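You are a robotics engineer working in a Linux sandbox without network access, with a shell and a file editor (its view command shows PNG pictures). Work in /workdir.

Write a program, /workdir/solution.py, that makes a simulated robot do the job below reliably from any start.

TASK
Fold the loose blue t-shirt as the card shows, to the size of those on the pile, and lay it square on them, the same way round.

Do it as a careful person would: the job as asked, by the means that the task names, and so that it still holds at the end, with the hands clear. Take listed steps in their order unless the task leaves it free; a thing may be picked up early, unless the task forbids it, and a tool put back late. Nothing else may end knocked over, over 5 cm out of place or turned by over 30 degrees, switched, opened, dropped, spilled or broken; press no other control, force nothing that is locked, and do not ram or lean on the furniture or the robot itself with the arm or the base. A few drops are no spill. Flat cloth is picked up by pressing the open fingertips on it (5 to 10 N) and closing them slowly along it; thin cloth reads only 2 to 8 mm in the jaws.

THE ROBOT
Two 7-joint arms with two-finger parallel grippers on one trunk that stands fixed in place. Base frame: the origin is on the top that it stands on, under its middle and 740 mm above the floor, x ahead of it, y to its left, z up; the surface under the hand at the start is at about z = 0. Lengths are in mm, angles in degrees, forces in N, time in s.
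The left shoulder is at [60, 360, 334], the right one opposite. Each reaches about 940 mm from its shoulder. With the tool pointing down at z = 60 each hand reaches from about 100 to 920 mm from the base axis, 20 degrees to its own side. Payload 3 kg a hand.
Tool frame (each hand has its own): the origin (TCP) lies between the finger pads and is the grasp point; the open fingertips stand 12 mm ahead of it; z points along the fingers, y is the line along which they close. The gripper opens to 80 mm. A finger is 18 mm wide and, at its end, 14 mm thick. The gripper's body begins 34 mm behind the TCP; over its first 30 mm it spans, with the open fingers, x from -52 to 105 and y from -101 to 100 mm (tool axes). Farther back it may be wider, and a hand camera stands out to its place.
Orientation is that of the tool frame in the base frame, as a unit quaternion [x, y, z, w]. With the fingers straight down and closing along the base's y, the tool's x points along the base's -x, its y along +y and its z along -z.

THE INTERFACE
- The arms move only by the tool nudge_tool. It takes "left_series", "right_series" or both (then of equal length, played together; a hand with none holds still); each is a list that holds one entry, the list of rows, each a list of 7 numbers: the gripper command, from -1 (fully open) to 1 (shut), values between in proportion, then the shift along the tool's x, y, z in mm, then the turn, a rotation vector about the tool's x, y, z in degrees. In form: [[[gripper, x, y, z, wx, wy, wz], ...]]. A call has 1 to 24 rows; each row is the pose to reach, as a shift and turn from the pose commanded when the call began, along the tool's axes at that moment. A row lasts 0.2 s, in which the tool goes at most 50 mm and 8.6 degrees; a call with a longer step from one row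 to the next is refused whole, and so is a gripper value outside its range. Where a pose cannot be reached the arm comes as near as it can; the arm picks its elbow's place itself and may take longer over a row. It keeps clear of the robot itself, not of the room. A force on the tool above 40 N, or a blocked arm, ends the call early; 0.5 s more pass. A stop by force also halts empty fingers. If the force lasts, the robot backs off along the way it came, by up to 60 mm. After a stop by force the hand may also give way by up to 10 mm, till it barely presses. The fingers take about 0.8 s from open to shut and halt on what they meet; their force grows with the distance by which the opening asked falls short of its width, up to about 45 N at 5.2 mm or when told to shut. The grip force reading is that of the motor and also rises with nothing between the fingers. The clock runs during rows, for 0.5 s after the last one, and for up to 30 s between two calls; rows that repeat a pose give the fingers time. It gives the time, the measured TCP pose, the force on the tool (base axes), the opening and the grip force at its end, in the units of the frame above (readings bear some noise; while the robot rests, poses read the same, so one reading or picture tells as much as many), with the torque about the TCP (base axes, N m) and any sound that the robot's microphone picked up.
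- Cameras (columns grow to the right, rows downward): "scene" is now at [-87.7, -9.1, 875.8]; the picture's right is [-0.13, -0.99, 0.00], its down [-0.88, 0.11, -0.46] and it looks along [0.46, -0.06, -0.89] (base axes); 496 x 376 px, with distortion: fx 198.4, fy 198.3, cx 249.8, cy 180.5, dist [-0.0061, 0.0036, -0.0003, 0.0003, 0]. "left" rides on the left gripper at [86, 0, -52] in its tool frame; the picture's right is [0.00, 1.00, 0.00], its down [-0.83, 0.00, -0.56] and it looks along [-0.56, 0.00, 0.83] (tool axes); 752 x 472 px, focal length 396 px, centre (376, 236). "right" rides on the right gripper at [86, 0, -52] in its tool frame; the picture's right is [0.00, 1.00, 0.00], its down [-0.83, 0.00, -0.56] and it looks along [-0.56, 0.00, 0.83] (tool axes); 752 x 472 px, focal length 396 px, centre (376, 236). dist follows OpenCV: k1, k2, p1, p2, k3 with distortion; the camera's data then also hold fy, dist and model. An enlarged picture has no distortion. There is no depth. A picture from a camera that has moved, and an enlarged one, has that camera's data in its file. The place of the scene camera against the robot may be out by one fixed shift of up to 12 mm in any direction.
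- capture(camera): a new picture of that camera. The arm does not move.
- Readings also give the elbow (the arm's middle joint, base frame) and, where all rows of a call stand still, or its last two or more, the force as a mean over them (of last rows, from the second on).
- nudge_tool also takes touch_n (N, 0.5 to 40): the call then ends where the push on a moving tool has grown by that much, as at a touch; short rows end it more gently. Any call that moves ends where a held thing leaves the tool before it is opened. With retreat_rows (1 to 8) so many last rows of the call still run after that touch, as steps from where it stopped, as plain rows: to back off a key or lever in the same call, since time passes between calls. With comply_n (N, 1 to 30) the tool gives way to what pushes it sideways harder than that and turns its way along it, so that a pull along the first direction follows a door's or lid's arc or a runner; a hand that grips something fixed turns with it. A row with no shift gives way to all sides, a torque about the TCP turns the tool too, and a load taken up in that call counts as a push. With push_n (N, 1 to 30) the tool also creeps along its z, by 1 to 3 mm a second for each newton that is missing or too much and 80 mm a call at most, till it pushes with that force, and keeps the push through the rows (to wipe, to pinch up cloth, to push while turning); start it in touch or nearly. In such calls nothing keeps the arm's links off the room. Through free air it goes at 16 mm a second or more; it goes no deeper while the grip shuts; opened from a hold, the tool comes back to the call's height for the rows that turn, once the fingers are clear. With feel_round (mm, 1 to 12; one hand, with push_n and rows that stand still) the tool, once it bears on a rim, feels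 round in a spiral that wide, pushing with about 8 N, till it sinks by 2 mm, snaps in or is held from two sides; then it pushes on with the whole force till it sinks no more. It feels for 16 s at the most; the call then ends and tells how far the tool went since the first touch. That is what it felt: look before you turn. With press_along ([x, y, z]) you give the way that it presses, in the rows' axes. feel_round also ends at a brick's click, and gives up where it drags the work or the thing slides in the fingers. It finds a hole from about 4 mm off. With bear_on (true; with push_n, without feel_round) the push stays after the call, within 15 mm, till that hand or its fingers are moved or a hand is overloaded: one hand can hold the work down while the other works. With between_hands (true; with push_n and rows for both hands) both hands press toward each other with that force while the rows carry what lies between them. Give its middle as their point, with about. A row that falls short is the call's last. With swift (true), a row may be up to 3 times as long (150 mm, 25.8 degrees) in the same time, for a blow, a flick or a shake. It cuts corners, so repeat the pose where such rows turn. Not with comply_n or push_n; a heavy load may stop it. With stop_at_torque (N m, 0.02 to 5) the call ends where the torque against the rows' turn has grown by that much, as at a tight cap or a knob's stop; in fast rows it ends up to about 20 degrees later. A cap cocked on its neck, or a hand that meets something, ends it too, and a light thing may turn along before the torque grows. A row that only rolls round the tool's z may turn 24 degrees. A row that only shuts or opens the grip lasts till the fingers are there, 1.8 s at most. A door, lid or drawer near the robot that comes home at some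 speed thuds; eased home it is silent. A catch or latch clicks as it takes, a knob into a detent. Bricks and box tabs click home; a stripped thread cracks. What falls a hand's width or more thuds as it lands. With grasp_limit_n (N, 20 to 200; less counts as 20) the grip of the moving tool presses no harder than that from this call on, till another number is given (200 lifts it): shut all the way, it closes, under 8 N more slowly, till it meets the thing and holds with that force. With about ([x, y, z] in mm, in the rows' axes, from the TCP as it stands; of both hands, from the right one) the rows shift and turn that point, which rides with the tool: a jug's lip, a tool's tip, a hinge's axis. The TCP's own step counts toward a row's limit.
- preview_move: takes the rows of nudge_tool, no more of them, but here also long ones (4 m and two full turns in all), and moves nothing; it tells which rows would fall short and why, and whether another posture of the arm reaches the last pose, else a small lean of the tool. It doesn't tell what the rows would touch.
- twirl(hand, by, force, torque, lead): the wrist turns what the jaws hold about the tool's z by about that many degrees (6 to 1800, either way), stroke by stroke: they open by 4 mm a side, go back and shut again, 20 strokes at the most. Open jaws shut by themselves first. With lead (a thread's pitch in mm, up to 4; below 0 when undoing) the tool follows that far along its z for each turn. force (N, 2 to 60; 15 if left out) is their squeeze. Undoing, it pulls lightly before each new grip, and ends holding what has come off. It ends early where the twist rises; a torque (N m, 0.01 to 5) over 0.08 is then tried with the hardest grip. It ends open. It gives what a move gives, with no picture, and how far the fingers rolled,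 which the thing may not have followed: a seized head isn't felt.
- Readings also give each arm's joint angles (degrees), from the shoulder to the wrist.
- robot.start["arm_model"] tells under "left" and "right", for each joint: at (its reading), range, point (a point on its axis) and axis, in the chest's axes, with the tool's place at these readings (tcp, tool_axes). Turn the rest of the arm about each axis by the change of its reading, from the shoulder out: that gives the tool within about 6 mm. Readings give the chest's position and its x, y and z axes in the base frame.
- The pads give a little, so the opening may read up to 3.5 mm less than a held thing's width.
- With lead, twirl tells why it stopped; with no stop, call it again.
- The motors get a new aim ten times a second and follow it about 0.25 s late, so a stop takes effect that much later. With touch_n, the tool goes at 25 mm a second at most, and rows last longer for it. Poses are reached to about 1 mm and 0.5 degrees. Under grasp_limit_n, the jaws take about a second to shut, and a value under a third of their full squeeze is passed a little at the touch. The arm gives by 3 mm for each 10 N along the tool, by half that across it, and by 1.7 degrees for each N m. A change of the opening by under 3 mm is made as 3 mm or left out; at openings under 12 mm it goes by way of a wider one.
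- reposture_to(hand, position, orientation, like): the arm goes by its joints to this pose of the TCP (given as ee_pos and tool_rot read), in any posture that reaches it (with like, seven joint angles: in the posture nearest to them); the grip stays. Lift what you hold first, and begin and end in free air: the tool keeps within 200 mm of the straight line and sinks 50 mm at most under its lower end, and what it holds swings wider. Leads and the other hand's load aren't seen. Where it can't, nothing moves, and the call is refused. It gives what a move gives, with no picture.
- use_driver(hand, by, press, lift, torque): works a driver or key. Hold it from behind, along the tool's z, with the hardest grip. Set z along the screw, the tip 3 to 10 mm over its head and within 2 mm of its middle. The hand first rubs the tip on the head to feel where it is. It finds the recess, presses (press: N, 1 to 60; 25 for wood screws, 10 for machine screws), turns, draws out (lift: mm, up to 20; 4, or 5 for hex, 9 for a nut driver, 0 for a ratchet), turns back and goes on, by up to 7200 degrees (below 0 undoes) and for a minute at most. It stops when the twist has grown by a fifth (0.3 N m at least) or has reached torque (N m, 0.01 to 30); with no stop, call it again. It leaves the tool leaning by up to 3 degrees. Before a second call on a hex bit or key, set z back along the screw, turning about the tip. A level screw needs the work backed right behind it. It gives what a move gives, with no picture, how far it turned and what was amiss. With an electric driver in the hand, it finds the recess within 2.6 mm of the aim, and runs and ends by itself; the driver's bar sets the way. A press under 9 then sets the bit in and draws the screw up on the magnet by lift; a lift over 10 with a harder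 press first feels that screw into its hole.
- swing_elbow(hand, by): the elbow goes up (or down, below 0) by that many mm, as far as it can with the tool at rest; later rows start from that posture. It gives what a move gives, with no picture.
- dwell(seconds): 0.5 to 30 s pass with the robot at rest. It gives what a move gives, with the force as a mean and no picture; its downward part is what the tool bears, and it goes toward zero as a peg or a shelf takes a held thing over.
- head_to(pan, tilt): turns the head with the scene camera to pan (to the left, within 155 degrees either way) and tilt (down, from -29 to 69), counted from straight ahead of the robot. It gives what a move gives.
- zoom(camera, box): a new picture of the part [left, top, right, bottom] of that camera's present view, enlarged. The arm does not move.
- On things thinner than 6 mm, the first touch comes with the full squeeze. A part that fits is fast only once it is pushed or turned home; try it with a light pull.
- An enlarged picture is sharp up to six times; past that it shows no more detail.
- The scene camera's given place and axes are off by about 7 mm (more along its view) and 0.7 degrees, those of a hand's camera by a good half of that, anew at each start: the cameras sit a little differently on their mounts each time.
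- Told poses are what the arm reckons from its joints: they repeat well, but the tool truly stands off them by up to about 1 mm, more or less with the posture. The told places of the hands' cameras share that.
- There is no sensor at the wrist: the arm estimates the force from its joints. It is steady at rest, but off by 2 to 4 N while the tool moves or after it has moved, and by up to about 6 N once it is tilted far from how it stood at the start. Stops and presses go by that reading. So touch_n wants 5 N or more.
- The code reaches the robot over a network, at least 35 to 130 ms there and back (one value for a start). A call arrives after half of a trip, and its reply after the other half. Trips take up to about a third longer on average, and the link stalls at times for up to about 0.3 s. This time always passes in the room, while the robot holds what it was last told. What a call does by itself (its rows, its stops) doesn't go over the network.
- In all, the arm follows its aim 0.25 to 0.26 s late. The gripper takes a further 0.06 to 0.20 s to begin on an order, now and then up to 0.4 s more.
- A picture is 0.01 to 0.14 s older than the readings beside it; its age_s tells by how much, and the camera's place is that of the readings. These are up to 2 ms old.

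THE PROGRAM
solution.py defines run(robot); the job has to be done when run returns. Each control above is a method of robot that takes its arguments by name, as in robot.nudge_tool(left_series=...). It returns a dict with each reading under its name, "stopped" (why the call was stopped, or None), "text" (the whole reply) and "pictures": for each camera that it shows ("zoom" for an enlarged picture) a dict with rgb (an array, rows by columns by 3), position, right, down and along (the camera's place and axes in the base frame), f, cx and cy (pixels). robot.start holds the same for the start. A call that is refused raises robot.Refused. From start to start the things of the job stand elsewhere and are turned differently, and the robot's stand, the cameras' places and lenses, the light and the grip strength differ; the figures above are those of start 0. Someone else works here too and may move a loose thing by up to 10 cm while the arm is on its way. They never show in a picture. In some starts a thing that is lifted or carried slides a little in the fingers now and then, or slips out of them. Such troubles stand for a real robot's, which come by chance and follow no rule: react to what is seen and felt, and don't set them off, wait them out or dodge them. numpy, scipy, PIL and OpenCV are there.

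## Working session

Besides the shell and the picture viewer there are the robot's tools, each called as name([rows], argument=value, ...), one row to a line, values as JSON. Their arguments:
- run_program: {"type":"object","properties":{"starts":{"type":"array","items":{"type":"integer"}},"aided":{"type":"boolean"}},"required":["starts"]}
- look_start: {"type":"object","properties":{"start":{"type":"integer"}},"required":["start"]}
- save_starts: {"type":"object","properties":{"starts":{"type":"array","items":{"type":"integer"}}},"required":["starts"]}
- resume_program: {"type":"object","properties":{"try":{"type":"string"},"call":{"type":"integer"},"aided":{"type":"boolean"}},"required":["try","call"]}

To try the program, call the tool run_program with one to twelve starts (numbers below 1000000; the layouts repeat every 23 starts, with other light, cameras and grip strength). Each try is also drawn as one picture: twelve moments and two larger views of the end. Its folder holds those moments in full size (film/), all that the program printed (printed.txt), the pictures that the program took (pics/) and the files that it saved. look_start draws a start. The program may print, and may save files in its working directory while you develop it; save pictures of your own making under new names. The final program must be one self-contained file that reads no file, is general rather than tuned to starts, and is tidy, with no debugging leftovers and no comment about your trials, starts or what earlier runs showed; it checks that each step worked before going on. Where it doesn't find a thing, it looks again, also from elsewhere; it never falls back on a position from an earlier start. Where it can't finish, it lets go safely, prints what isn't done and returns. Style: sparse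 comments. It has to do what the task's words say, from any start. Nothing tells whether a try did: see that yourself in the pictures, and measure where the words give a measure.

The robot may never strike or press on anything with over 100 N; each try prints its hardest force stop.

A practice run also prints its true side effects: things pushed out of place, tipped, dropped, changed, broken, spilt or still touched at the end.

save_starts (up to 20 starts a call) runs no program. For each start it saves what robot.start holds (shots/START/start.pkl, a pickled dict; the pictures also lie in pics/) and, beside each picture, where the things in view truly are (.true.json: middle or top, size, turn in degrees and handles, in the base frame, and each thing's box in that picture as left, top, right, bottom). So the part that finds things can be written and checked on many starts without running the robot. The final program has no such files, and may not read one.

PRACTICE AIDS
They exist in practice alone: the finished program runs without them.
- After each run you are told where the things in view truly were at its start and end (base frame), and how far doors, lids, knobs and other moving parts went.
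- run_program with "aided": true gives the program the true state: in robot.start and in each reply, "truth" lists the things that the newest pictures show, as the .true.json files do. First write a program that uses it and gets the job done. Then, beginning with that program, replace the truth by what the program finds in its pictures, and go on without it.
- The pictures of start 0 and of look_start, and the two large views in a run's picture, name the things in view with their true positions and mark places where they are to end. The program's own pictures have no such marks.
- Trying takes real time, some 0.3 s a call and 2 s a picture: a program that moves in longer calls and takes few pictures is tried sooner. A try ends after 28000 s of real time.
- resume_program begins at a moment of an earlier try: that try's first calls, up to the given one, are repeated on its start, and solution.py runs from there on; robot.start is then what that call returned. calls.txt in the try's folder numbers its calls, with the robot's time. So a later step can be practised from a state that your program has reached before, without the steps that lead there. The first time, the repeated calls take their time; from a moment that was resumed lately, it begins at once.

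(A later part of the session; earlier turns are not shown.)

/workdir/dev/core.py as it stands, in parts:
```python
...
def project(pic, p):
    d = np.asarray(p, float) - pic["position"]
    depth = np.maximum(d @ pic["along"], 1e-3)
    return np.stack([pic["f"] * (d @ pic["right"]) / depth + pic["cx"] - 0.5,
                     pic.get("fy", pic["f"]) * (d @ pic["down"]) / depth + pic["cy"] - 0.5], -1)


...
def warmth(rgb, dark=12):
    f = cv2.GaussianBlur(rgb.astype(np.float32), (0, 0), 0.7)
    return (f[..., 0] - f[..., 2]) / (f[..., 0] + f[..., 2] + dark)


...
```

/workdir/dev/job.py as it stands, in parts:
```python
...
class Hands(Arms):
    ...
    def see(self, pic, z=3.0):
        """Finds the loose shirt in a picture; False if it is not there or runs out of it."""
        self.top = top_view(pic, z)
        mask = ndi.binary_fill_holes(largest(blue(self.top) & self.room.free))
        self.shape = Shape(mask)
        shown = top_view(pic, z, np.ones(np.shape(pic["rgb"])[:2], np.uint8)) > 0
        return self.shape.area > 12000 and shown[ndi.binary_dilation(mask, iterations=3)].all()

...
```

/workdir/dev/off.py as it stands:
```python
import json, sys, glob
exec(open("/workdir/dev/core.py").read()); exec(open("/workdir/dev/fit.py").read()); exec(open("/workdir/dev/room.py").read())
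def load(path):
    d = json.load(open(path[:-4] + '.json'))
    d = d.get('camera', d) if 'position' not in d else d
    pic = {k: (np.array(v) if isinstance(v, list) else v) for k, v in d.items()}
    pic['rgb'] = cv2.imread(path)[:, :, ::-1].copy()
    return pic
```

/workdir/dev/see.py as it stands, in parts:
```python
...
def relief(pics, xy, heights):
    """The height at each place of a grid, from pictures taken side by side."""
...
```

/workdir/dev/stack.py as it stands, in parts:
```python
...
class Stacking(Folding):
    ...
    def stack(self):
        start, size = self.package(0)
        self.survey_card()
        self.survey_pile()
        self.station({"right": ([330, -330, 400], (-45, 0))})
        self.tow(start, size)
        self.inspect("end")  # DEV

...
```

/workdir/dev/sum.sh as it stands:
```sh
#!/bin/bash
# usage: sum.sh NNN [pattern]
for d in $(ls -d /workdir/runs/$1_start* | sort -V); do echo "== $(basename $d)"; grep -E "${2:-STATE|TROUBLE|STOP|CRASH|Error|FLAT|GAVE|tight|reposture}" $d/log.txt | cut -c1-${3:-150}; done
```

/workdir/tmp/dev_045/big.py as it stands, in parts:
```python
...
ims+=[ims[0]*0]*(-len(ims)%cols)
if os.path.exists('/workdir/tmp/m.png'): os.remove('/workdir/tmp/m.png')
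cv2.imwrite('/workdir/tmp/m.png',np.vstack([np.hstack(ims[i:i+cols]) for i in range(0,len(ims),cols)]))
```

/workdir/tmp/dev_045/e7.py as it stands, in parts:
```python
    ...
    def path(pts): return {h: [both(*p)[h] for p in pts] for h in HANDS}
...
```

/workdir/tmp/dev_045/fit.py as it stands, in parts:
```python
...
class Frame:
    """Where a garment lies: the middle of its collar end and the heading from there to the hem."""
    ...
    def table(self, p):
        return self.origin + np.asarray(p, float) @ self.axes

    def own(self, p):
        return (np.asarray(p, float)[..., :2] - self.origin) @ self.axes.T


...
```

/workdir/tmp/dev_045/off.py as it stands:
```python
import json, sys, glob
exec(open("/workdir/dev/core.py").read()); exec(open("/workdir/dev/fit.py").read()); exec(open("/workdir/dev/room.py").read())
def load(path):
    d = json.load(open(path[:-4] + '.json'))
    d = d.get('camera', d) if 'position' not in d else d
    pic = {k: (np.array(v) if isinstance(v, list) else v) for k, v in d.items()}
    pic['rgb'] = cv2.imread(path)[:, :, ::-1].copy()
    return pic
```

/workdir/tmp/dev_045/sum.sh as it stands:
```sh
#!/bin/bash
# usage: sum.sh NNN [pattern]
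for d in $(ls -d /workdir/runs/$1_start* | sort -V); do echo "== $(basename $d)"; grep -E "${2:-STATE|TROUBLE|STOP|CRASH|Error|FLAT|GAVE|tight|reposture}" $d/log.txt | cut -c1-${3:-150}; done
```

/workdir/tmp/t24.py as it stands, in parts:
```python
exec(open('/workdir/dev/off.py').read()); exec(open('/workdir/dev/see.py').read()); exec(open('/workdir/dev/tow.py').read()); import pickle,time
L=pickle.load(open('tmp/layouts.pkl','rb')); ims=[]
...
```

run_program(starts=[0,1,2,3,4,5,8,10,11,13,19,20], aided=true)

```text
start 0: the program ran to its end; ended at 186 s after 94 calls; force stops 0; side effects: none; picture: runs/048_start0/film.png
truly, at the start (base frame, mm): blue t-shirt middle [185.0, -132.0, 26.0], its own corners (two of the hem, then the upper outer ends) [[127.0, -147.0, 6.0], [159.0, -104.0, 2.0], [190.0, -166.0, 1.0], [203.0, 13.0, 7.0]], the middle of its top edge [229.0, -99.0, 2.0], 21% lying open; folding card middle [467.0, -567.0, 133.0], turned -100.0 degrees; folded blue t-shirt middle [20.0, -588.0, 10.0], turned -93.0 degrees
truly, at the end (base frame, mm): blue t-shirt middle [404.0, -1.0, 4.0], its own corners (two of the hem, then the upper outer ends) [[634.0, -159.0, 15.0], [631.0, 138.0, 14.0], [288.0, 257.0, 5.0], [257.0, -208.0, 26.0]], the middle of its top edge [187.0, 0.0, 2.0], 93% lying open; folding card middle [467.0, -567.0, 133.0], turned -100.0 degrees

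start 1: the program ran to its end; ended at 241 s after 136 calls; force stops 1, the hardest at 40 N; side effects: none; picture: runs/048_start1/film.png
truly, at the start (base frame, mm): blue t-shirt middle [180.0, -105.0, 26.0], its own corners (two of the hem, then the upper outer ends) [[121.0, -112.0, 6.0], [159.0, -74.0, 2.0], [181.0, -140.0, 1.0], [219.0, 36.0, 7.0]], the middle of its top edge [229.0, -79.0, 2.0], 20% lying open; folding card middle [557.0, -654.0, 133.0], turned -104.0 degrees; folded blue t-shirt middle [181.0, -579.0, 52.0], turned -71.0 degrees
truly, at the end (base frame, mm): blue t-shirt middle [142.0, -559.0, 71.0], its own corners (two of the hem, then the upper outer ends) [[210.0, -463.0, 70.0], [286.0, -526.0, 72.0], [90.0, -568.0, 77.0], [145.0, -543.0, 70.0]], the middle of its top edge [251.0, -538.0, 74.0], 29% lying open; folded blue t-shirt middle [181.0, -579.0, 52.0], turned -71.0 degrees

start 2: the program ran to its end; ended at 319 s after 179 calls; force stops 1, the hardest at 40 N; side effects: none; picture: runs/048_start2/film.png
truly, at the start (base frame, mm): blue t-shirt middle [162.0, -129.0, 26.0], its own corners (two of the hem, then the upper outer ends) [[120.0, -173.0, 6.0], [126.0, -119.0, 2.0], [184.0, -156.0, 1.0], [101.0, 4.0, 7.0]], the middle of its top edge [183.0, -78.0, 2.0], 20% lying open; folding card middle [561.0, -699.0, 133.0], turned -85.0 degrees; folded blue t-shirt middle [196.0, -602.0, 52.0], turned -115.0 degrees; folded blue t-shirt middle [203.0, -606.0, 31.0], turned -114.0 degrees; folded blue t-shirt middle [200.0, -597.0, 10.0], turned -116.0 degrees
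truly, at the end (base frame, mm): blue t-shirt middle [185.0, -599.0, 74.0], its own corners (two of the hem, then the upper outer ends) [[321.0, -611.0, 68.0], [260.0, -717.0, 75.0], [136.0, -571.0, 72.0], [203.0, -573.0, 70.0]], the middle of its top edge [274.0, -674.0, 69.0], 31% lying open; folded blue t-shirt middle [196.0, -602.0, 52.0], turned -115.0 degrees

start 3: the program ran to its end; ended at 247 s after 135 calls; force stops 1, the hardest at 40 N; side effects: none; picture: runs/048_start3/film.png
truly, at the start (base frame, mm): blue t-shirt middle [170.0, -114.0, 26.0], its own corners (two of the hem, then the upper outer ends) [[118.0, -143.0, 6.0], [140.0, -94.0, 2.0], [184.0, -147.0, 1.0], [155.0, 31.0, 7.0]], the middle of its top edge [207.0, -72.0, 2.0], 20% lying open; folding card middle [517.0, -724.0, 133.0], turned -96.0 degrees
truly, at the end (base frame, mm): blue t-shirt middle [112.0, -568.0, 74.0], its own corners (two of the hem, then the upper outer ends) [[256.0, -532.0, 71.0], [226.0, -660.0, 69.0], [79.0, -588.0, 73.0], [130.0, -519.0, 72.0]], the middle of its top edge [217.0, -600.0, 68.0], 32% lying open; folded blue t-shirt middle [145.0, -583.0, 52.0], turned -103.0 degrees

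start 4: the program ran to its end; ended at 247 s after 132 calls; force stops 1, the hardest at 40 N; side effects: none; picture: runs/048_start4/film.png
truly, at the start (base frame, mm): blue t-shirt middle [244.0, -152.0, 26.0], its own corners (two of the hem, then the upper outer ends) [[192.0, -182.0, 6.0], [212.0, -132.0, 2.0], [258.0, -184.0, 1.0], [223.0, -8.0, 7.0]], the middle of its top edge [278.0, -109.0, 2.0], 21% lying open; folding card middle [510.0, -578.0, 133.0], turned -101.0 degrees; folded blue t-shirt middle [178.0, -621.0, 52.0], turned -86.0 degrees
truly, at the end (base frame, mm): blue t-shirt middle [156.0, -637.0, 73.0], its own corners (two of the hem, then the upper outer ends) [[270.0, -586.0, 68.0], [291.0, -706.0, 64.0], [132.0, -601.0, 67.0], [135.0, -515.0, 60.0]], the middle of its top edge [271.0, -681.0, 69.0], 31% lying open; folded blue t-shirt middle [178.0, -621.0, 52.0], turned -86.0 degrees

start 5: the program ran to its end; ended at 248 s after 135 calls; force stops 1, the hardest at 40 N; side effects: crew shirt is still touched; picture: runs/048_start5/film.png
truly, at the start (base frame, mm): blue t-shirt middle [238.0, -140.0, 26.0], its own corners (two of the hem, then the upper outer ends) [[182.0, -161.0, 6.0], [211.0, -115.0, 2.0], [247.0, -174.0, 1.0], [243.0, 6.0, 7.0]], the middle of its top edge [280.0, -104.0, 2.0], 20% lying open; folded blue t-shirt middle [164.0, -570.0, 52.0], turned -72.0 degrees; folded blue t-shirt middle [175.0, -566.0, 31.0], turned -71.0 degrees; folding card middle [504.0, -673.0, 133.0], turned -81.0 degrees
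truly, at the end (base frame, mm): blue t-shirt middle [126.0, -559.0, 67.0], its own corners (two of the hem, then the upper outer ends) [[198.0, -436.0, 51.0], [280.0, -575.0, 71.0], [120.0, -564.0, 69.0], [98.0, -477.0, 57.0]], the middle of its top edge [248.0, -536.0, 73.0], 31% lying open; folded blue t-shirt middle [164.0, -570.0, 52.0], turned -72.0 degrees

start 8: the program ran to its end; ended at 250 s after 136 calls; force stops 1, the hardest at 40 N; side effects: crew shirt is still touched; picture: runs/048_start8/film.png
truly, at the start (base frame, mm): blue t-shirt middle [191.0, -125.0, 26.0], its own corners (two of the hem, then the upper outer ends) [[132.0, -132.0, 6.0], [170.0, -94.0, 2.0], [192.0, -160.0, 1.0], [229.0, 16.0, 7.0]], the middle of its top edge [240.0, -99.0, 2.0], 20% lying open; folding card middle [576.0, -477.0, 133.0], turned -101.0 degrees; folded blue t-shirt middle [156.0, -581.0, 52.0], turned -111.0 degrees
truly, at the end (base frame, mm): blue t-shirt middle [134.0, -572.0, 74.0], its own corners (two of the hem, then the upper outer ends) [[275.0, -536.0, 69.0], [216.0, -696.0, 72.0], [91.0, -578.0, 76.0], [141.0, -557.0, 67.0]], the middle of its top edge [229.0, -647.0, 71.0], 33% lying open; folded blue t-shirt middle [156.0, -581.0, 52.0], turned -111.0 degrees

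start 10: the program ran to its end; ended at 197 s after 102 calls; force stops 0; side effects: none; picture: runs/048_start10/film.png
truly, at the start (base frame, mm): blue t-shirt middle [167.0, -121.0, 26.0], its own corners (two of the hem, then the upper outer ends) [[113.0, -146.0, 6.0], [137.0, -98.0, 2.0], [178.0, -154.0, 1.0], [159.0, 25.0, 7.0]], the middle of its top edge [205.0, -81.0, 2.0], 20% lying open; folded blue t-shirt middle [262.0, -539.0, 52.0], turned -75.0 degrees; folded blue t-shirt middle [274.0, -533.0, 31.0], turned -74.0 degrees; folded blue t-shirt middle [267.0, -530.0, 10.0], turned -77.0 degrees; folding card middle [598.0, -687.0, 133.0], turned -92.0 degrees
truly, at the end (base frame, mm): blue t-shirt middle [575.0, -10.0, 15.0], its own corners (two of the hem, then the upper outer ends) [[674.0, 70.0, 6.0], [688.0, -97.0, 23.0], [571.0, -61.0, 5.0], [555.0, 80.0, 13.0]], the middle of its top edge [699.0, -19.0, 7.0], 31% lying open; folded blue t-shirt middle [262.0, -539.0, 52.0], turned -75.0 degrees; folded blue t-shirt middle [274.0, -533.0, 31.0], turned -74.0 degrees; folded blue t-shirt middle [267.0, -530.0, 10.0], turned -77.0 degrees

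start 11: the program ran to its end; ended at 262 s after 132 calls; force stops 1, the hardest at 40 N; side effects: none; picture: runs/048_start11/film.png
truly, at the start (base frame, mm): blue t-shirt middle [181.0, -12.0, 26.0], its own corners (two of the hem, then the upper outer ends) [[133.0, -46.0, 6.0], [148.0, 5.0, 2.0], [198.0, -42.0, 1.0], [148.0, 130.0, 7.0]], the middle of its top edge [212.0, 34.0, 2.0], 20% lying open; folding card middle [478.0, -441.0, 133.0], turned -94.0 degrees; folded blue t-shirt middle [121.0, -580.0, 52.0], turned -103.0 degrees
truly, at the end (base frame, mm): blue t-shirt middle [454.0, 57.0, 6.0], its own corners (two of the hem, then the upper outer ends) [[694.0, 112.0, 6.0], [670.0, -60.0, 6.0], [328.0, -171.0, 9.0], [325.0, 64.0, 16.0]], the middle of its top edge [239.0, 96.0, 9.0], 72% lying open; folding card middle [478.0, -441.0, 133.0], turned -94.0 degrees

start 13: the program ran to its end; ended at 254 s after 129 calls; force stops 1, the hardest at 40 N; side effects: none; picture: runs/048_start13/film.png
truly, at the start (base frame, mm): blue t-shirt middle [163.0, -51.0, 26.0], its own corners (two of the hem, then the upper outer ends) [[119.0, -91.0, 6.0], [128.0, -38.0, 2.0], [184.0, -79.0, 1.0], [113.0, 86.0, 7.0]], the middle of its top edge [188.0, -1.0, 2.0], 20% lying open; folding card middle [488.0, -672.0, 133.0], turned -98.0 degrees
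truly, at the end (base frame, mm): blue t-shirt middle [67.0, -575.0, 72.0], its own corners (two of the hem, then the upper outer ends) [[166.0, -446.0, 34.0], [204.0, -582.0, 72.0], [99.0, -635.0, 73.0], [64.0, -596.0, 67.0]], the middle of its top edge [161.0, -538.0, 70.0], 29% lying open; folded blue t-shirt middle [99.0, -588.0, 52.0], turned -80.0 degrees

start 19: the program ran to its end; ended at 243 s after 133 calls; force stops 1, the hardest at 40 N; side effects: none; picture: runs/048_start19/film.png
truly, at the start (base frame, mm): blue t-shirt middle [181.0, -107.0, 26.0], its own corners (two of the hem, then the upper outer ends) [[121.0, -110.0, 6.0], [162.0, -75.0, 2.0], [178.0, -142.0, 1.0], [229.0, 31.0, 7.0]], the middle of its top edge [231.0, -85.0, 2.0], 20% lying open; folding card middle [572.0, -538.0, 133.0], turned -95.0 degrees; folded blue t-shirt middle [155.0, -707.0, 52.0], turned -71.0 degrees; folded blue t-shirt middle [166.0, -704.0, 31.0], turned -70.0 degrees
truly, at the end (base frame, mm): blue t-shirt middle [120.0, -700.0, 73.0], its own corners (two of the hem, then the upper outer ends) [[211.0, -606.0, 75.0], [252.0, -706.0, 78.0], [112.0, -744.0, 71.0], [79.0, -647.0, 73.0]], the middle of its top edge [226.0, -631.0, 71.0], 29% lying open; folded blue t-shirt middle [155.0, -708.0, 52.0], turned -71.0 degrees

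start 20: the program ran to its end; ended at 241 s after 138 calls; force stops 2, the hardest at 40 N; side effects: none; picture: runs/048_start20/film.png
truly, at the start (base frame, mm): blue t-shirt middle [128.0, -94.0, 26.0], its own corners (two of the hem, then the upper outer ends) [[70.0, -106.0, 6.0], [104.0, -65.0, 2.0], [132.0, -128.0, 1.0], [154.0, 50.0, 7.0]], the middle of its top edge [175.0, -63.0, 2.0], 20% lying open; folding card middle [499.0, -607.0, 133.0], turned -106.0 degrees; folded blue t-shirt middle [167.0, -591.0, 52.0], turned -93.0 degrees
truly, at the end (base frame, mm): blue t-shirt middle [146.0, -585.0, 76.0], its own corners (two of the hem, then the upper outer ends) [[263.0, -535.0, 65.0], [269.0, -656.0, 66.0], [137.0, -599.0, 67.0], [162.0, -553.0, 68.0]], the middle of its top edge [260.0, -616.0, 66.0], 29% lying open; folded blue t-shirt middle [167.0, -591.0, 52.0], turned -93.0 degrees
```

```bash
cd /workdir; dev/sum.sh 048 "TROUBLE|STOP|CRASH|Error|GAVE|PACK|END|^pile|TOW|SHORT" 175 | sed 's/the force on the tool passed its limit//; s/(the readings are from after the stop).*//'
cat > dev/ends.py <<'E'
# usage: ends.py cols tag dirs... ; package on the pile in the pile's frame, with heights
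import sys; exec(open('/workdir/dev/off.py').read()); exec(open('/workdir/dev/see.py').read()); import pickle, os
cols=int(sys.argv[1]); ims=[]
for f in sys.argv[3:]:
    if not os.path.exists(f+f'/{sys.argv[2]}.pkl'): continue
    d=pickle.load(open(f+f'/{sys.argv[2]}.pkl','rb')); P=Frame(*d['pile'][:2]); H=d['pile'][2]; pics=d['pics']
    g=np.arange(180,-180,-2.0); xy=P.table(np.stack(np.meshgrid(g[10:-10],g),-1)); Z=relief(pics,xy,np.arange(-10,140,2.0))+4
    g=np.arange(180,-180,-1.0); xy=P.table(np.stack(np.meshgrid(g[20:-20],g),-1))
    im=cv2.remap(np.asarray(pics[0]['rgb']),project(pics[0],np.dstack([xy,np.full(xy.shape[:2],H+12)])).astype(np.float32),None,cv2.INTER_CUBIC)[:,:,::-1].astype(np.float32)
    b=warmth(im[:,:,::-1])<-0.3; m=np.median(im[...,0][b]); im=np.where(b[...,None],im*(im[...,0]/m)[...,None]**1.2*170/m,im*0.8).clip(0,255).astype(np.uint8)
    col=cv2.resize(cv2.applyColorMap(np.clip((Z-H)*255/50,0,255).astype(np.uint8),cv2.COLORMAP_JET),(160,180)); col[~(cv2.resize(ndi.binary_fill_holes(b).astype(np.uint8),(160,180))>0)]=0
    cv2.rectangle(im,(160-107,180-122),(160+107,180+122),(0,255,0),1); cv2.putText(im,f.split('start')[-1],(2,14),0,.5,(0,255,255),1)
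    for t in d['truth'] or []:
        if t['name']=='blue t-shirt':
            for p in t['corners']: v,u=P.own(p); cv2.circle(im,(int(160-v),int(180-u)),2,(0,0,255),-1)
    ims.append(np.hstack([im,np.vstack([col,col*0])]) if os.environ.get('Z') else im)
ims+=[ims[0]*0]*(-len(ims)%cols)
if os.path.exists('/workdir/tmp/m.png'): os.remove('/workdir/tmp/m.png')
cv2.imwrite('/workdir/tmp/m.png',np.vstack([np.hstack(ims[i:i+cols]) for i in range(0,len(ims),cols)]))
E
Z=1 python dev/ends.py 3 end $(ls -d runs/048_start* | sort -V)
```

```text
== 048_start0
61.6 SHORT left [249.6, 169.1, 289.3, -100.6, -35.0, -0.0] aim [229.5, 183.4, 100.0, -116.1, -36.0, 0.0] [49.1, -31.6, 11.2, 155.2, -17.4, 82.7, -37.0] right hand out of reach
61.6 SHORT right [243.3, -179.4, 268.6, 96.7, -30.7, -0.3] aim [223.2, -137.6, 100.0, 113.9, -36.0, 0.0] [69.9, -34.1, -11.3, 159.0, -23.8, 82.0, -25.7] right hand out of reac
61.6 TROUBLE a move fell short
71.3 SHORT left [249.6, 168.6, 290.9, -100.9, -34.7, -0.2] aim [229.5, 183.4, 100.0, -116.1, -36.0, 0.0] [39.5, -33.4, 20.4, 155.4, -13.4, 81.5, -41.6] right hand out of reach
71.3 SHORT right [242.4, -177.3, 266.6, 98.0, -31.0, 0.3] aim [223.2, -137.6, 100.0, 113.9, -36.0, 0.0] [73.3, -33.9, -14.2, 158.7, -24.9, 82.4, -25.1] right hand out of reach
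71.3 TROUBLE a move fell short
72.2 SHORT left [249.9, 169.2, 315.5, -100.4, -34.5, 0.6] aim [249.6, 168.6, 340.9, -100.9, -34.7, 0.0] [39.7, -35.7, 19.9, 153.3, -13.4, 85.1, -42.9] right hand out of reach,
72.2 SHORT right [242.4, -178.4, 275.0, 97.8, -30.8, 0.2] aim [242.4, -177.3, 316.6, 98.0, -31.0, 0.0] [73.1, -34.9, -13.9, 158.1, -24.6, 83.8, -25.5] right hand out of reach,
80.3 SHORT left [249.7, 168.2, 290.9, -101.3, -34.8, -0.5] aim [229.5, 183.4, 100.0, -116.2, -36.0, 0.0] [38.3, -33.3, 21.7, 155.2, -12.9, 81.5, -42.3] right hand out of reach
80.3 SHORT right [243.6, -181.1, 269.1, 96.1, -30.5, -0.3] aim [222.6, -137.2, 100.0, 113.8, -36.0, 0.0] [75.3, -35.2, -16.9, 158.9, -25.9, 83.3, -23.1] right hand out of reac
80.3 TROUBLE a move fell short
GAVE UP the shirt does not come to lie flat
== 048_start1
190.9 STOP stopped in row 3 (left hand):  at 40 N 
190.9 SHORT left [675.4, 72.4, 33.3, -39.9, 30.3, 0.3] aim [681.2, 71.9, 77.0, -39.8, 30.0, 0.0] [11.4, 46.6, 16.5, 112.0, 19.6, -6.7, -40.1] left joints allow a turn about th
190.9 SHORT right [658.2, -80.1, 33.0, 34.0, 30.1, 0.2] aim [662.8, -80.9, 77.0, 34.2, 30.0, 0.0] [60.6, 50.7, -32.7, 106.0, 100.8, 19.7, -84.8] left joints allow a turn about
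190.9 TROUBLE a move fell short
192.9 STOP stopped in row 1 (left hand): the arm was blocked (arm near the other arm); the commanded pose is now the measured one
192.9 SHORT left [675.0, 72.5, 83.1, -40.1, 30.3, 0.3] aim [432.0, 70.0, 620.0, 0.0, -27.0, 0.0] [12.1, 39.2, 15.5, 115.2, 19.9, -2.5, -38.4] left joints allow a turn about th
192.9 SHORT right [657.7, -80.0, 82.8, 34.0, 30.1, 0.2] aim [360.0, -420.0, 430.0, 0.0, 0.0, 0.0] [62.5, 44.0, -34.8, 110.2, 92.0, 19.4, -78.3] left joints allow a turn about 
PACK [218.9, 244.5] 0.92
pile [183.3, -578.4] 18.01 58.0 [([181.0, -579.0, 52.0], 19.0)]
TOW [590.8, -4.6] -6.01 [218.9, 244.5] [-87.9, -88.5] [126.4, -689.4] 711.28
240.6 END [[-89, -114], [-29, 134], [130, 84], [108, -137]] top 101.0 [([181.0, -579.0, 52.0], 19.0)]
== 048_start2
269.1 STOP stopped in row 3 (left hand): the arm was blocked (hand on something outside); the commanded pose is now the measured on
269.1 SHORT left [678.7, 74.2, 32.4, -37.7, 30.2, 0.2] aim [686.0, 74.5, 77.0, -38.4, 30.0, 0.0] [12.8, 46.7, 14.9, 111.6, 19.2, -6.9, -37.0] left joints allow a turn about th
269.1 SHORT right [670.2, -71.9, 33.4, 35.6, 29.8, 0.2] aim [674.0, -72.3, 77.0, 35.6, 30.0, 0.0] [71.6, 60.2, -47.4, 104.2, 104.8, 31.5, -79.3] left joints allow a turn about
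269.1 TROUBLE a move fell short
270.3 STOP stopped in row 3 (left hand): the arm was blocked (arm near the other arm); the commanded pose is now the measured one
270.3 SHORT left [679.3, 73.4, 62.0, -37.8, 30.6, 0.5] aim [678.7, 74.2, 82.4, -37.7, 30.2, 0.0] [13.7, 42.5, 14.0, 113.6, 19.6, -5.4, -36.0] left joints allow a turn about th
270.3 SHORT right [670.3, -71.9, 57.5, 35.9, 30.1, -0.0] aim [670.2, -71.9, 83.4, 35.6, 29.8, 0.0] [73.2, 57.7, -49.4, 106.1, 102.4, 32.2, -77.9] left joints allow a turn abou
271.3 STOP stopped in row 3 (left hand): the arm was blocked (arm near the other arm); the commanded pose is now the measured one
271.3 SHORT left [679.5, 73.0, 77.6, -37.9, 30.8, 0.2] aim [440.0, 70.0, 620.0, 0.0, -27.0, 0.0] [13.2, 40.3, 14.4, 114.4, 19.5, -3.9, -35.8] right hand out of reach, approach
271.3 SHORT right [670.5, -72.2, 78.7, 35.9, 30.3, -0.1] aim [360.0, -420.0, 430.0, 0.0, 0.0, 0.0] [71.1, 52.3, -46.6, 107.4, 97.4, 29.0, -77.1] right hand out of reach, appro
PACK [234.3, 247.5] 0.91
pile [197.4, -600.5] -25.82 61.0 [([196.0, -602.0, 52.0], -25.0)]
TOW [596.8, 0.7] -4.35 [234.3, 247.5] [-100.3, -92.2] [70.5, -650.7] 810.47
319.0 END [[-113, 119], [92, 140], [109, -88], [-101, -120]] top 113.0 [([196.0, -602.0, 52.0], -25.0)]
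== 048_start3
193.7 STOP stopped in row 3 (left hand):  at 40 N 
193.7 SHORT left [623.6, 52.8, 31.9, -40.9, 30.0, 0.1] aim [630.2, 51.5, 77.0, -41.0, 30.0, 0.0] [14.4, 43.2, 12.1, 120.7, -7.1, -11.8, -12.4] left joints allow a turn about t
193.7 SHORT right [624.0, -95.6, 32.9, 33.0, 30.0, 0.3] aim [629.8, -96.0, 77.0, 33.0, 30.0, 0.0] [63.8, 47.4, -34.0, 112.6, 108.3, 19.2, -91.4] left joints allow a turn about
193.7 TROUBLE a move fell short
PACK [232.0, 254.0] 0.82
pile [143.3, -586.0] -13.04 60.0 [([145.0, -583.0, 52.0], -13.0)]
TOW [553.0, -22.0] 0.0 [232.0, 254.0] [-94.7, -95.7] [28.7, -656.7] 734.03
246.8 END [[-87, 121], [124, 111], [109, -133], [-96, -131]] top 106.0 [([145.0, -583.0, 52.0], -13.0)]
== 048_start4
192.0 STOP stopped in row 3 (right hand):  at 40 N 
192.0 SHORT left [678.6, 66.0, 45.7, -36.9, 30.0, -0.8] aim [686.4, 67.2, 77.0, -38.7, 30.0, 0.0] [14.2, 45.0, 14.1, 111.5, 20.5, -5.0, -36.2] left joints allow a turn about t
192.0 SHORT right [681.7, -79.2, 56.3, 34.9, 30.2, 0.4] aim [681.6, -80.2, 77.0, 35.3, 30.0, 0.0] [73.7, 60.8, -52.2, 104.8, 103.8, 35.1, -76.3] left joints allow a turn about
192.0 TROUBLE a move fell short
PACK [242.0, 254.0] 0.74
pile [178.8, -623.6] 3.12 63.0 [([178.0, -621.0, 52.0], 4.0)]
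TOW [603.0, 7.0] 0.0 [242.0, 254.0] [-91.3, -111.9] [72.0, -720.9] 829.74
246.5 END [[-114, 114], [75, 128], [94, -102], [-100, -132]] top 111.0 [([178.0, -621.0, 52.0], 4.0)]
== 048_start5
194.7 STOP stopped in row 3 (right hand):  at 40 N 
194.7 SHORT left [669.6, 67.5, 53.4, -36.1, 29.9, 0.4] aim [671.3, 65.4, 77.0, -36.1, 30.0, 0.0] [18.9, 42.9, 11.8, 112.3, 35.9, -5.2, -47.1] left joints allow a turn about th
194.7 SHORT right [682.2, -88.9, 51.9, 35.3, 30.6, -0.3] aim [684.7, -86.1, 77.0, 37.9, 30.0, 0.0] [58.2, 49.9, -33.2, 104.2, 95.6, 21.0, -82.8] left joints allow a turn about
194.7 TROUBLE a move fell short
195.6 STOP stopped in row 2 (left hand): the arm was blocked (arm near the other arm); the commanded pose is now the measured one
195.6 SHORT left [667.9, 65.4, 50.7, -36.5, 30.0, 0.3] aim [669.6, 67.5, 103.4, -36.1, 29.9, 0.0] [18.3, 43.2, 12.6, 112.4, 35.6, -5.7, -47.5] left joints allow a turn about t
195.6 SHORT right [680.5, -85.2, 48.9, 36.1, 30.7, 0.1] aim [682.2, -88.9, 101.9, 35.3, 30.6, 0.0] [57.8, 50.0, -32.6, 104.0, 96.1, 21.3, -84.0] left joints allow a turn about
196.4 STOP stopped in row 2 (left hand): the arm was blocked (arm near the other arm); the commanded pose is now the measured one
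196.4 SHORT left [668.8, 65.8, 54.1, -36.5, 30.2, 0.3] aim [438.0, 70.0, 620.0, 0.0, -27.0, 0.0] [18.3, 42.8, 12.6, 112.5, 35.4, -5.6, -47.3] left joints allow a turn about th
196.4 SHORT right [681.0, -85.0, 53.4, 36.1, 30.9, 0.1] aim [360.0, -420.0, 430.0, 0.0, 0.0, 0.0] [57.8, 49.4, -32.6, 104.3, 95.5, 21.1, -83.7] left joints allow a turn about 
PACK [255.9, 239.9] 0.89
pile [165.0, -573.0] 18.04 59.0 [([164.0, -570.0, 52.0], 18.0)]
TOW [588.0, -16.7] 5.12 [255.9, 239.9] [-95.7, -97.3] [102.1, -694.2] 703.95
247.8 END [[-102, -114], [-58, 119], [137, 70], [119, -130]] top 104.0 [([164.0, -570.0, 52.0], 18.0)]
== 048_start8
198.2 STOP stopped in row 12 (left hand):  at 40 N 
198.2 SHORT left [660.5, 122.7, 54.1, -44.4, 31.0, 3.3] aim [689.2, 105.6, 32.0, -42.0, 30.0, 0.0] [0.9, 41.6, 22.8, 121.0, 17.2, -10.0, -46.8] left hand out of reach, approac
198.2 SHORT right [642.5, -49.9, 53.0, 37.6, 29.8, 1.3] aim [666.8, -54.0, 32.0, 32.0, 30.0, 0.0] [16.7, 41.7, 16.5, 115.7, 36.6, -6.8, -49.0] left hand out of reach, approach
198.2 TROUBLE a move fell short
PACK [244.5, 241.9] 0.8
pile [155.8, -584.6] -21.6 63.0 [([156.0, -581.0, 52.0], -21.0)]
TOW [598.0, 34.8] -1.97 [244.5, 241.9] [-101.7, -96.4] [28.7, -643.7] 845.7
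249.8 END [[-104, 115], [122, 116], [112, -107], [-101, -133]] top 102.0 [([156.0, -581.0, 52.0], -21.0)]
== 048_start10
PACK [264.3, 238.6] 0.88
GAVE UP the last fold did not come out neat
== 048_start11
67.8 SHORT left [295.3, 302.5, 124.6, -130.9, 11.9, 0.3] aim [292.0, 233.6, 250.0, -90.0, -30.0, 0.0] [132.0, 59.9, -102.7, 173.6, 75.9, 73.2, -172.7] left hand out of reach, 
67.8 SHORT right [286.2, -14.3, 143.0, 114.1, -0.0, 0.0] aim [292.0, -76.2, 250.0, 90.0, 0.0, 0.0] [94.8, -1.9, -38.4, 153.9, -2.5, 27.7, -55.5] left hand out of reach, approa
67.8 TROUBLE a move fell short
122.6 TROUBLE the cloth is out of reach
217.9 STOP stopped in row 11 (left hand):  at 40 N 
217.9 SHORT left [716.5, 140.4, 50.6, -3.6, 35.3, -0.8] aim [692.5, 149.1, 22.0, -2.5, 30.0, 0.0] [36.3, 48.5, -26.2, 106.9, -50.2, -10.8, 72.7] left joints allow a turn about
217.9 SHORT right [331.6, 114.6, 69.7, -2.6, -0.0, -0.0] aim [328.8, 52.2, 22.0, -2.5, 0.0, 0.0] [32.2, 29.2, 26.1, 126.2, -25.7, 29.7, 80.6] left joints allow a turn about th
217.9 TROUBLE a move fell short
229.0 SHORT left [440.4, 69.7, 619.6, -0.2, -27.1, -0.2] aim [334.4, -161.2, 100.0, -2.5, 0.0, 0.0] [18.9, 11.2, 13.4, 59.5, 15.6, 131.6, 40.6] left hand out of reach, approac
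229.0 TROUBLE a move fell short
230.8 SHORT left [440.7, 69.7, 655.8, -0.2, -26.9, -0.2] aim [440.4, 69.7, 669.6, -0.2, -27.1, 0.0] [20.7, 21.5, 14.5, 37.7, 16.4, 142.5, 46.4] left hand out of reach, approac
242.1 SHORT left [440.0, 69.7, 619.8, 0.1, -26.8, 0.0] aim [334.4, -161.2, 100.0, -2.5, 0.0, 0.0] [16.1, 11.1, 16.9, 59.8, 14.9, 131.2, 41.2] left hand out of reach, approache
242.1 TROUBLE a move fell short
244.1 SHORT left [439.8, 69.7, 630.9, 0.1, -26.7, 0.0] aim [440.0, 69.7, 669.8, 0.1, -26.8, 0.0] [16.5, 13.1, 17.2, 55.3, 15.0, 133.7, 42.4] left hand out of reach, approached
244.1 SHORT right [631.4, -58.6, 424.9, -2.5, 0.1, 0.0] aim [631.4, -57.9, 450.0, -2.5, 0.0, 0.0] [-19.1, 26.5, 60.6, 83.2, -23.0, 83.6, 43.8] left hand out of reach, approach
254.1 SHORT left [440.1, 69.9, 619.8, 0.1, -26.8, 0.0] aim [335.6, -161.1, 100.0, -2.5, 0.0, 0.0] [16.1, 11.2, 16.9, 59.7, 14.9, 131.3, 41.1] left hand out of reach, approache
254.1 TROUBLE a move fell short
256.4 SHORT left [439.9, 69.8, 631.1, 0.1, -26.8, 0.0] aim [440.1, 69.9, 669.8, 0.1, -26.8, 0.0] [16.5, 13.3, 17.2, 55.0, 15.0, 133.9, 42.5] left hand out of reach, approached
256.4 SHORT right [631.0, -58.0, 425.4, -2.7, -0.1, -0.0] aim [631.4, -57.9, 450.0, -2.5, 0.0, 0.0] [-19.0, 26.7, 60.7, 82.9, -23.1, 84.0, 44.2] left hand out of reach, approa
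GAVE UP a side's fold did not come out neat
== 048_start13
195.8 STOP stopped in row 12 (right hand):  at 40 N 
195.8 SHORT left [643.5, 58.6, 49.7, -39.1, 30.1, -0.5] aim [659.7, 61.1, 32.0, -34.9, 30.0, 0.0] [13.8, 42.2, 18.4, 116.5, 34.0, -7.9, -49.5] left joints allow a turn about t
195.8 SHORT right [662.1, -96.4, 54.9, 40.5, 31.6, -5.6] aim [688.3, -84.2, 32.0, 39.1, 30.0, 0.0] [72.4, 55.5, -47.4, 109.2, 108.0, 27.1, -89.2] left joints allow a turn abou
195.8 TROUBLE a move fell short
PACK [238.3, 238.0] 0.75
pile [104.5, -588.9] 9.12 60.0 [([99.0, -588.0, 52.0], 10.0)]
TOW [602.1, -25.8] 5.51 [238.3, 238.0] [-91.7, -94.7] [25.7, -694.6] 763.15
254.2 END [[-91, -122], [-90, 59], [150, 94], [107, -134]] top 116.0 [([99.0, -588.0, 52.0], 10.0)]
== 048_start19
182.3 STOP stopped in row 13 (right hand):  at 40 N 
182.3 TROUBLE a move fell short
PACK [223.5, 241.7] 0.95
pile [157.1, -708.4] 18.32 62.0 [([155.0, -707.0, 52.0], 19.0)]
TOW [597.1, -12.7] -1.17 [223.5, 241.7] [-96.4, -87.2] [104.6, -827.4] 836.91
242.8 END [[-104, -108], [-54, 116], [128, 88], [100, -141]] top 105.0 [([155.0, -708.0, 52.0], 19.0)]
== 048_start20
189.0 STOP stopped in row 13 (left hand):  at 40 N 
189.0 TROUBLE a move fell short
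189.9 STOP stopped in row 2 (left hand): the arm was blocked (hand on something outside); the commanded pose is now the measured on
189.9 SHORT left [675.2, 81.7, 36.4, -39.4, 29.9, -0.4] aim [674.8, 80.9, 86.9, -39.4, 29.8, 0.0] [10.2, 45.7, 17.8, 112.3, 26.5, -5.7, -46.9] left joints allow a turn about t
189.9 SHORT right [668.4, -76.9, 36.0, 35.7, 29.7, 0.1] aim [668.1, -76.1, 85.9, 35.4, 29.8, 0.0] [57.3, 50.2, -30.0, 104.3, 95.9, 19.1, -83.5] left joints allow a turn about 
190.7 STOP stopped in row 2 (left hand): the arm was blocked (arm near the other arm); the commanded pose is now the measured one
190.7 SHORT left [676.0, 81.9, 40.0, -39.2, 30.1, -0.1] aim [444.0, 70.0, 620.0, 0.0, -27.0, 0.0] [10.8, 45.2, 17.2, 112.5, 26.5, -5.8, -46.3] left joints allow a turn about t
190.7 SHORT right [668.8, -76.6, 38.5, 35.8, 29.9, 0.2] aim [360.0, -420.0, 430.0, 0.0, 0.0, 0.0] [56.9, 49.7, -29.6, 104.4, 95.4, 18.9, -83.4] left joints allow a turn about 
PACK [219.2, 241.9] 0.93
pile [167.4, -590.8] -4.26 62.0 [([167.0, -591.0, 52.0], -3.0)]
TOW [600.0, 1.5] 1.75 [219.2, 241.9] [-82.6, -101.5] [59.9, -665.7] 792.69
241.1 END [[-109, 110], [100, 125], [107, -105], [-83, -131]] top 104.0 [([167.0, -591.0, 52.0], -3.0)]
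```

View /workdir/tmp/m.png

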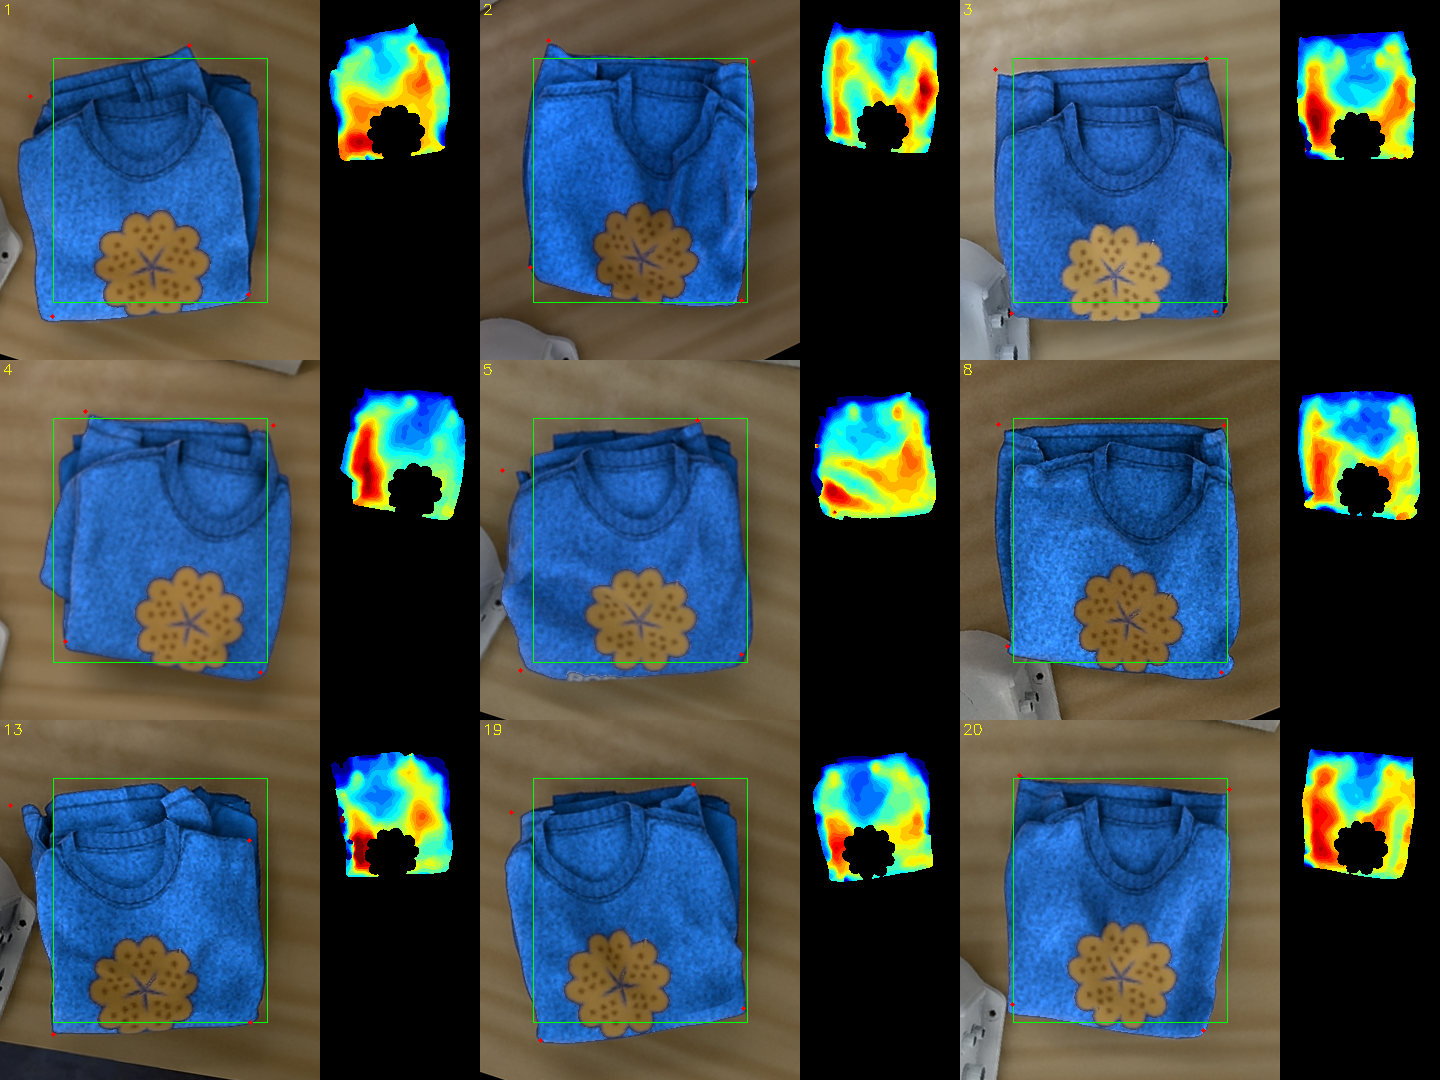

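```bash
cd /workdir; for k in 1 2 3 4 5 8 10 13 19 20; do d=runs/048_start$k; echo "== $k $(grep -m1 ^room $d/log.txt | cut -d' ' -f2) flat@$(grep STATE $d/log.txt | tail -1 | cut -d' ' -f1,3)"; sed -n '/^FLAT/,$p' $d/log.txt | grep -E "edges|span|truth" | tail -4 | sed -E 's/\.[0-9]+//g; s/truth \[\[.*\]\] top/top/' | cut -c1-170; done; python dev/big.py 10 130 740 -150 170 0.5 10 $(for k in 1 2 3 4 5 8 10 13 19 20; do ls runs/048_start$k/k*_side.pkl | tail -1; done) $(for k in 1 2 3 4 5 8 10 13 19 20; do ls runs/048_start$k/k*_pack.pkl | tail -1; done)
```

```text
== 1 722.0 flat@116.3 3
   top 35 corners [[694, -107], [693, 96], [238, 111], [201, -57]]
  edges [108, 106] [97, 97, 95, 100, 100, 101] [101, 103, 104, 103, 103, 105] 488
  span 151 30 [230, 19] [662, -4]
   top 59 corners [[702, -113], [715, 84], [488, 117], [467, -78]]
== 2 730.0 flat@194.7 5
   top 34 corners [[230, -88], [697, -103], [701, 99], [247, 93]]
  edges [109, 98] [94, 97, 96, 99, 109, 107] [106, 108, 107, 107, 105, 104] 481
  span 145 23 [241, 0] [670, 1]
   top 50 corners [[710, -105], [722, 103], [491, 111], [475, -93]]
== 3 680.0 flat@118.5 3
   top 39 corners [[193, -86], [662, -120], [662, 81], [195, 81]]
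  edges [114, 102] [90, 91, 93, 99, 104, 106] [110, 112, 114, 113, 115, 104] 482
  span 145 23 [199, -3] [620, -21]
   top 49 corners [[436, -120], [680, -131], [675, 83], [434, 92]]
== 4 734.0 flat@109.7 3
   top 38 corners [[715, -109], [707, 99], [246, 101], [225, -70]]
  edges [100, 106] [104, 105, 102, 103, 101, 99] [94, 95, 95, 96, 101, 110] 487
  span 145 23 [247, 15] [674, -6]
   top 54 corners [[723, -109], [712, 101], [496, 112], [470, -90]]
== 5 728.0 flat@111.6 3
   top 34 corners [[217, -87], [698, -118], [693, 95], [239, 79]]
  edges [108, 107] [96, 98, 97, 99, 102, 102] [105, 104, 105, 108, 110, 117] 482
  span 150 28 [242, -16] [668, -10]
   top 57 corners [[480, -131], [718, -120], [695, 103], [477, 92]]
== 8 738.0 flat@115.5 3
   top 45 corners [[707, -76], [715, 138], [263, 158], [255, -34]]
  edges [110, 108] [89, 89, 90, 95, 103, 100] [115, 117, 117, 113, 117, 124] 481
  span 159 37 [262, 66] [678, 25]
   top 44 corners [[712, -84], [717, 145], [497, 153], [475, -64]]
== 10 730.0 flat@113.0 3
   top 40 corners [[239, -99], [708, -108], [702, 98], [237, 89]]
  edges [116, 100] [89, 90, 90, 97, 101, 105] [113, 116, 117, 116, 114, 119] 486
  span 156 34 [243, -4] [670, -10]
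   top 53 corners [[484, -116], [715, -115], [706, 106], [476, 91]]
== 13 734.0 flat@115.7 3
   top 34 corners [[268, -121], [699, -106], [697, 87], [234, 43]]
  edges [115, 106] [83, 87, 86, 90, 97, 101] [107, 110, 108, 107, 111, 111] 464
  span 146 25 [264, -35] [674, -11]
   top 52 corners [[493, -129], [709, -107], [695, 93], [474, 72]]
== 19 730.0 flat@107.6 3
   top 37 corners [[243, -104], [700, -100], [699, 99], [216, 54]]
  edges [109, 108] [92, 93, 94, 95, 96, 97] [101, 106, 103, 105, 108, 105] 483
  span 138 16 [236, -18] [670, -6]
   top 47 corners [[485, -112], [715, -110], [717, 100], [481, 94]]
== 20 734.0 flat@109.6 3
   top 34 corners [[711, -96], [707, 100], [248, 112], [236, -77]]
  edges [106, 106] [94, 96, 95, 96, 98, 101] [101, 102, 102, 103, 104, 103] 489
  span 157 35 [246, 15] [674, 3]
   top 45 corners [[483, -91], [721, -101], [716, 105], [488, 102]]
```

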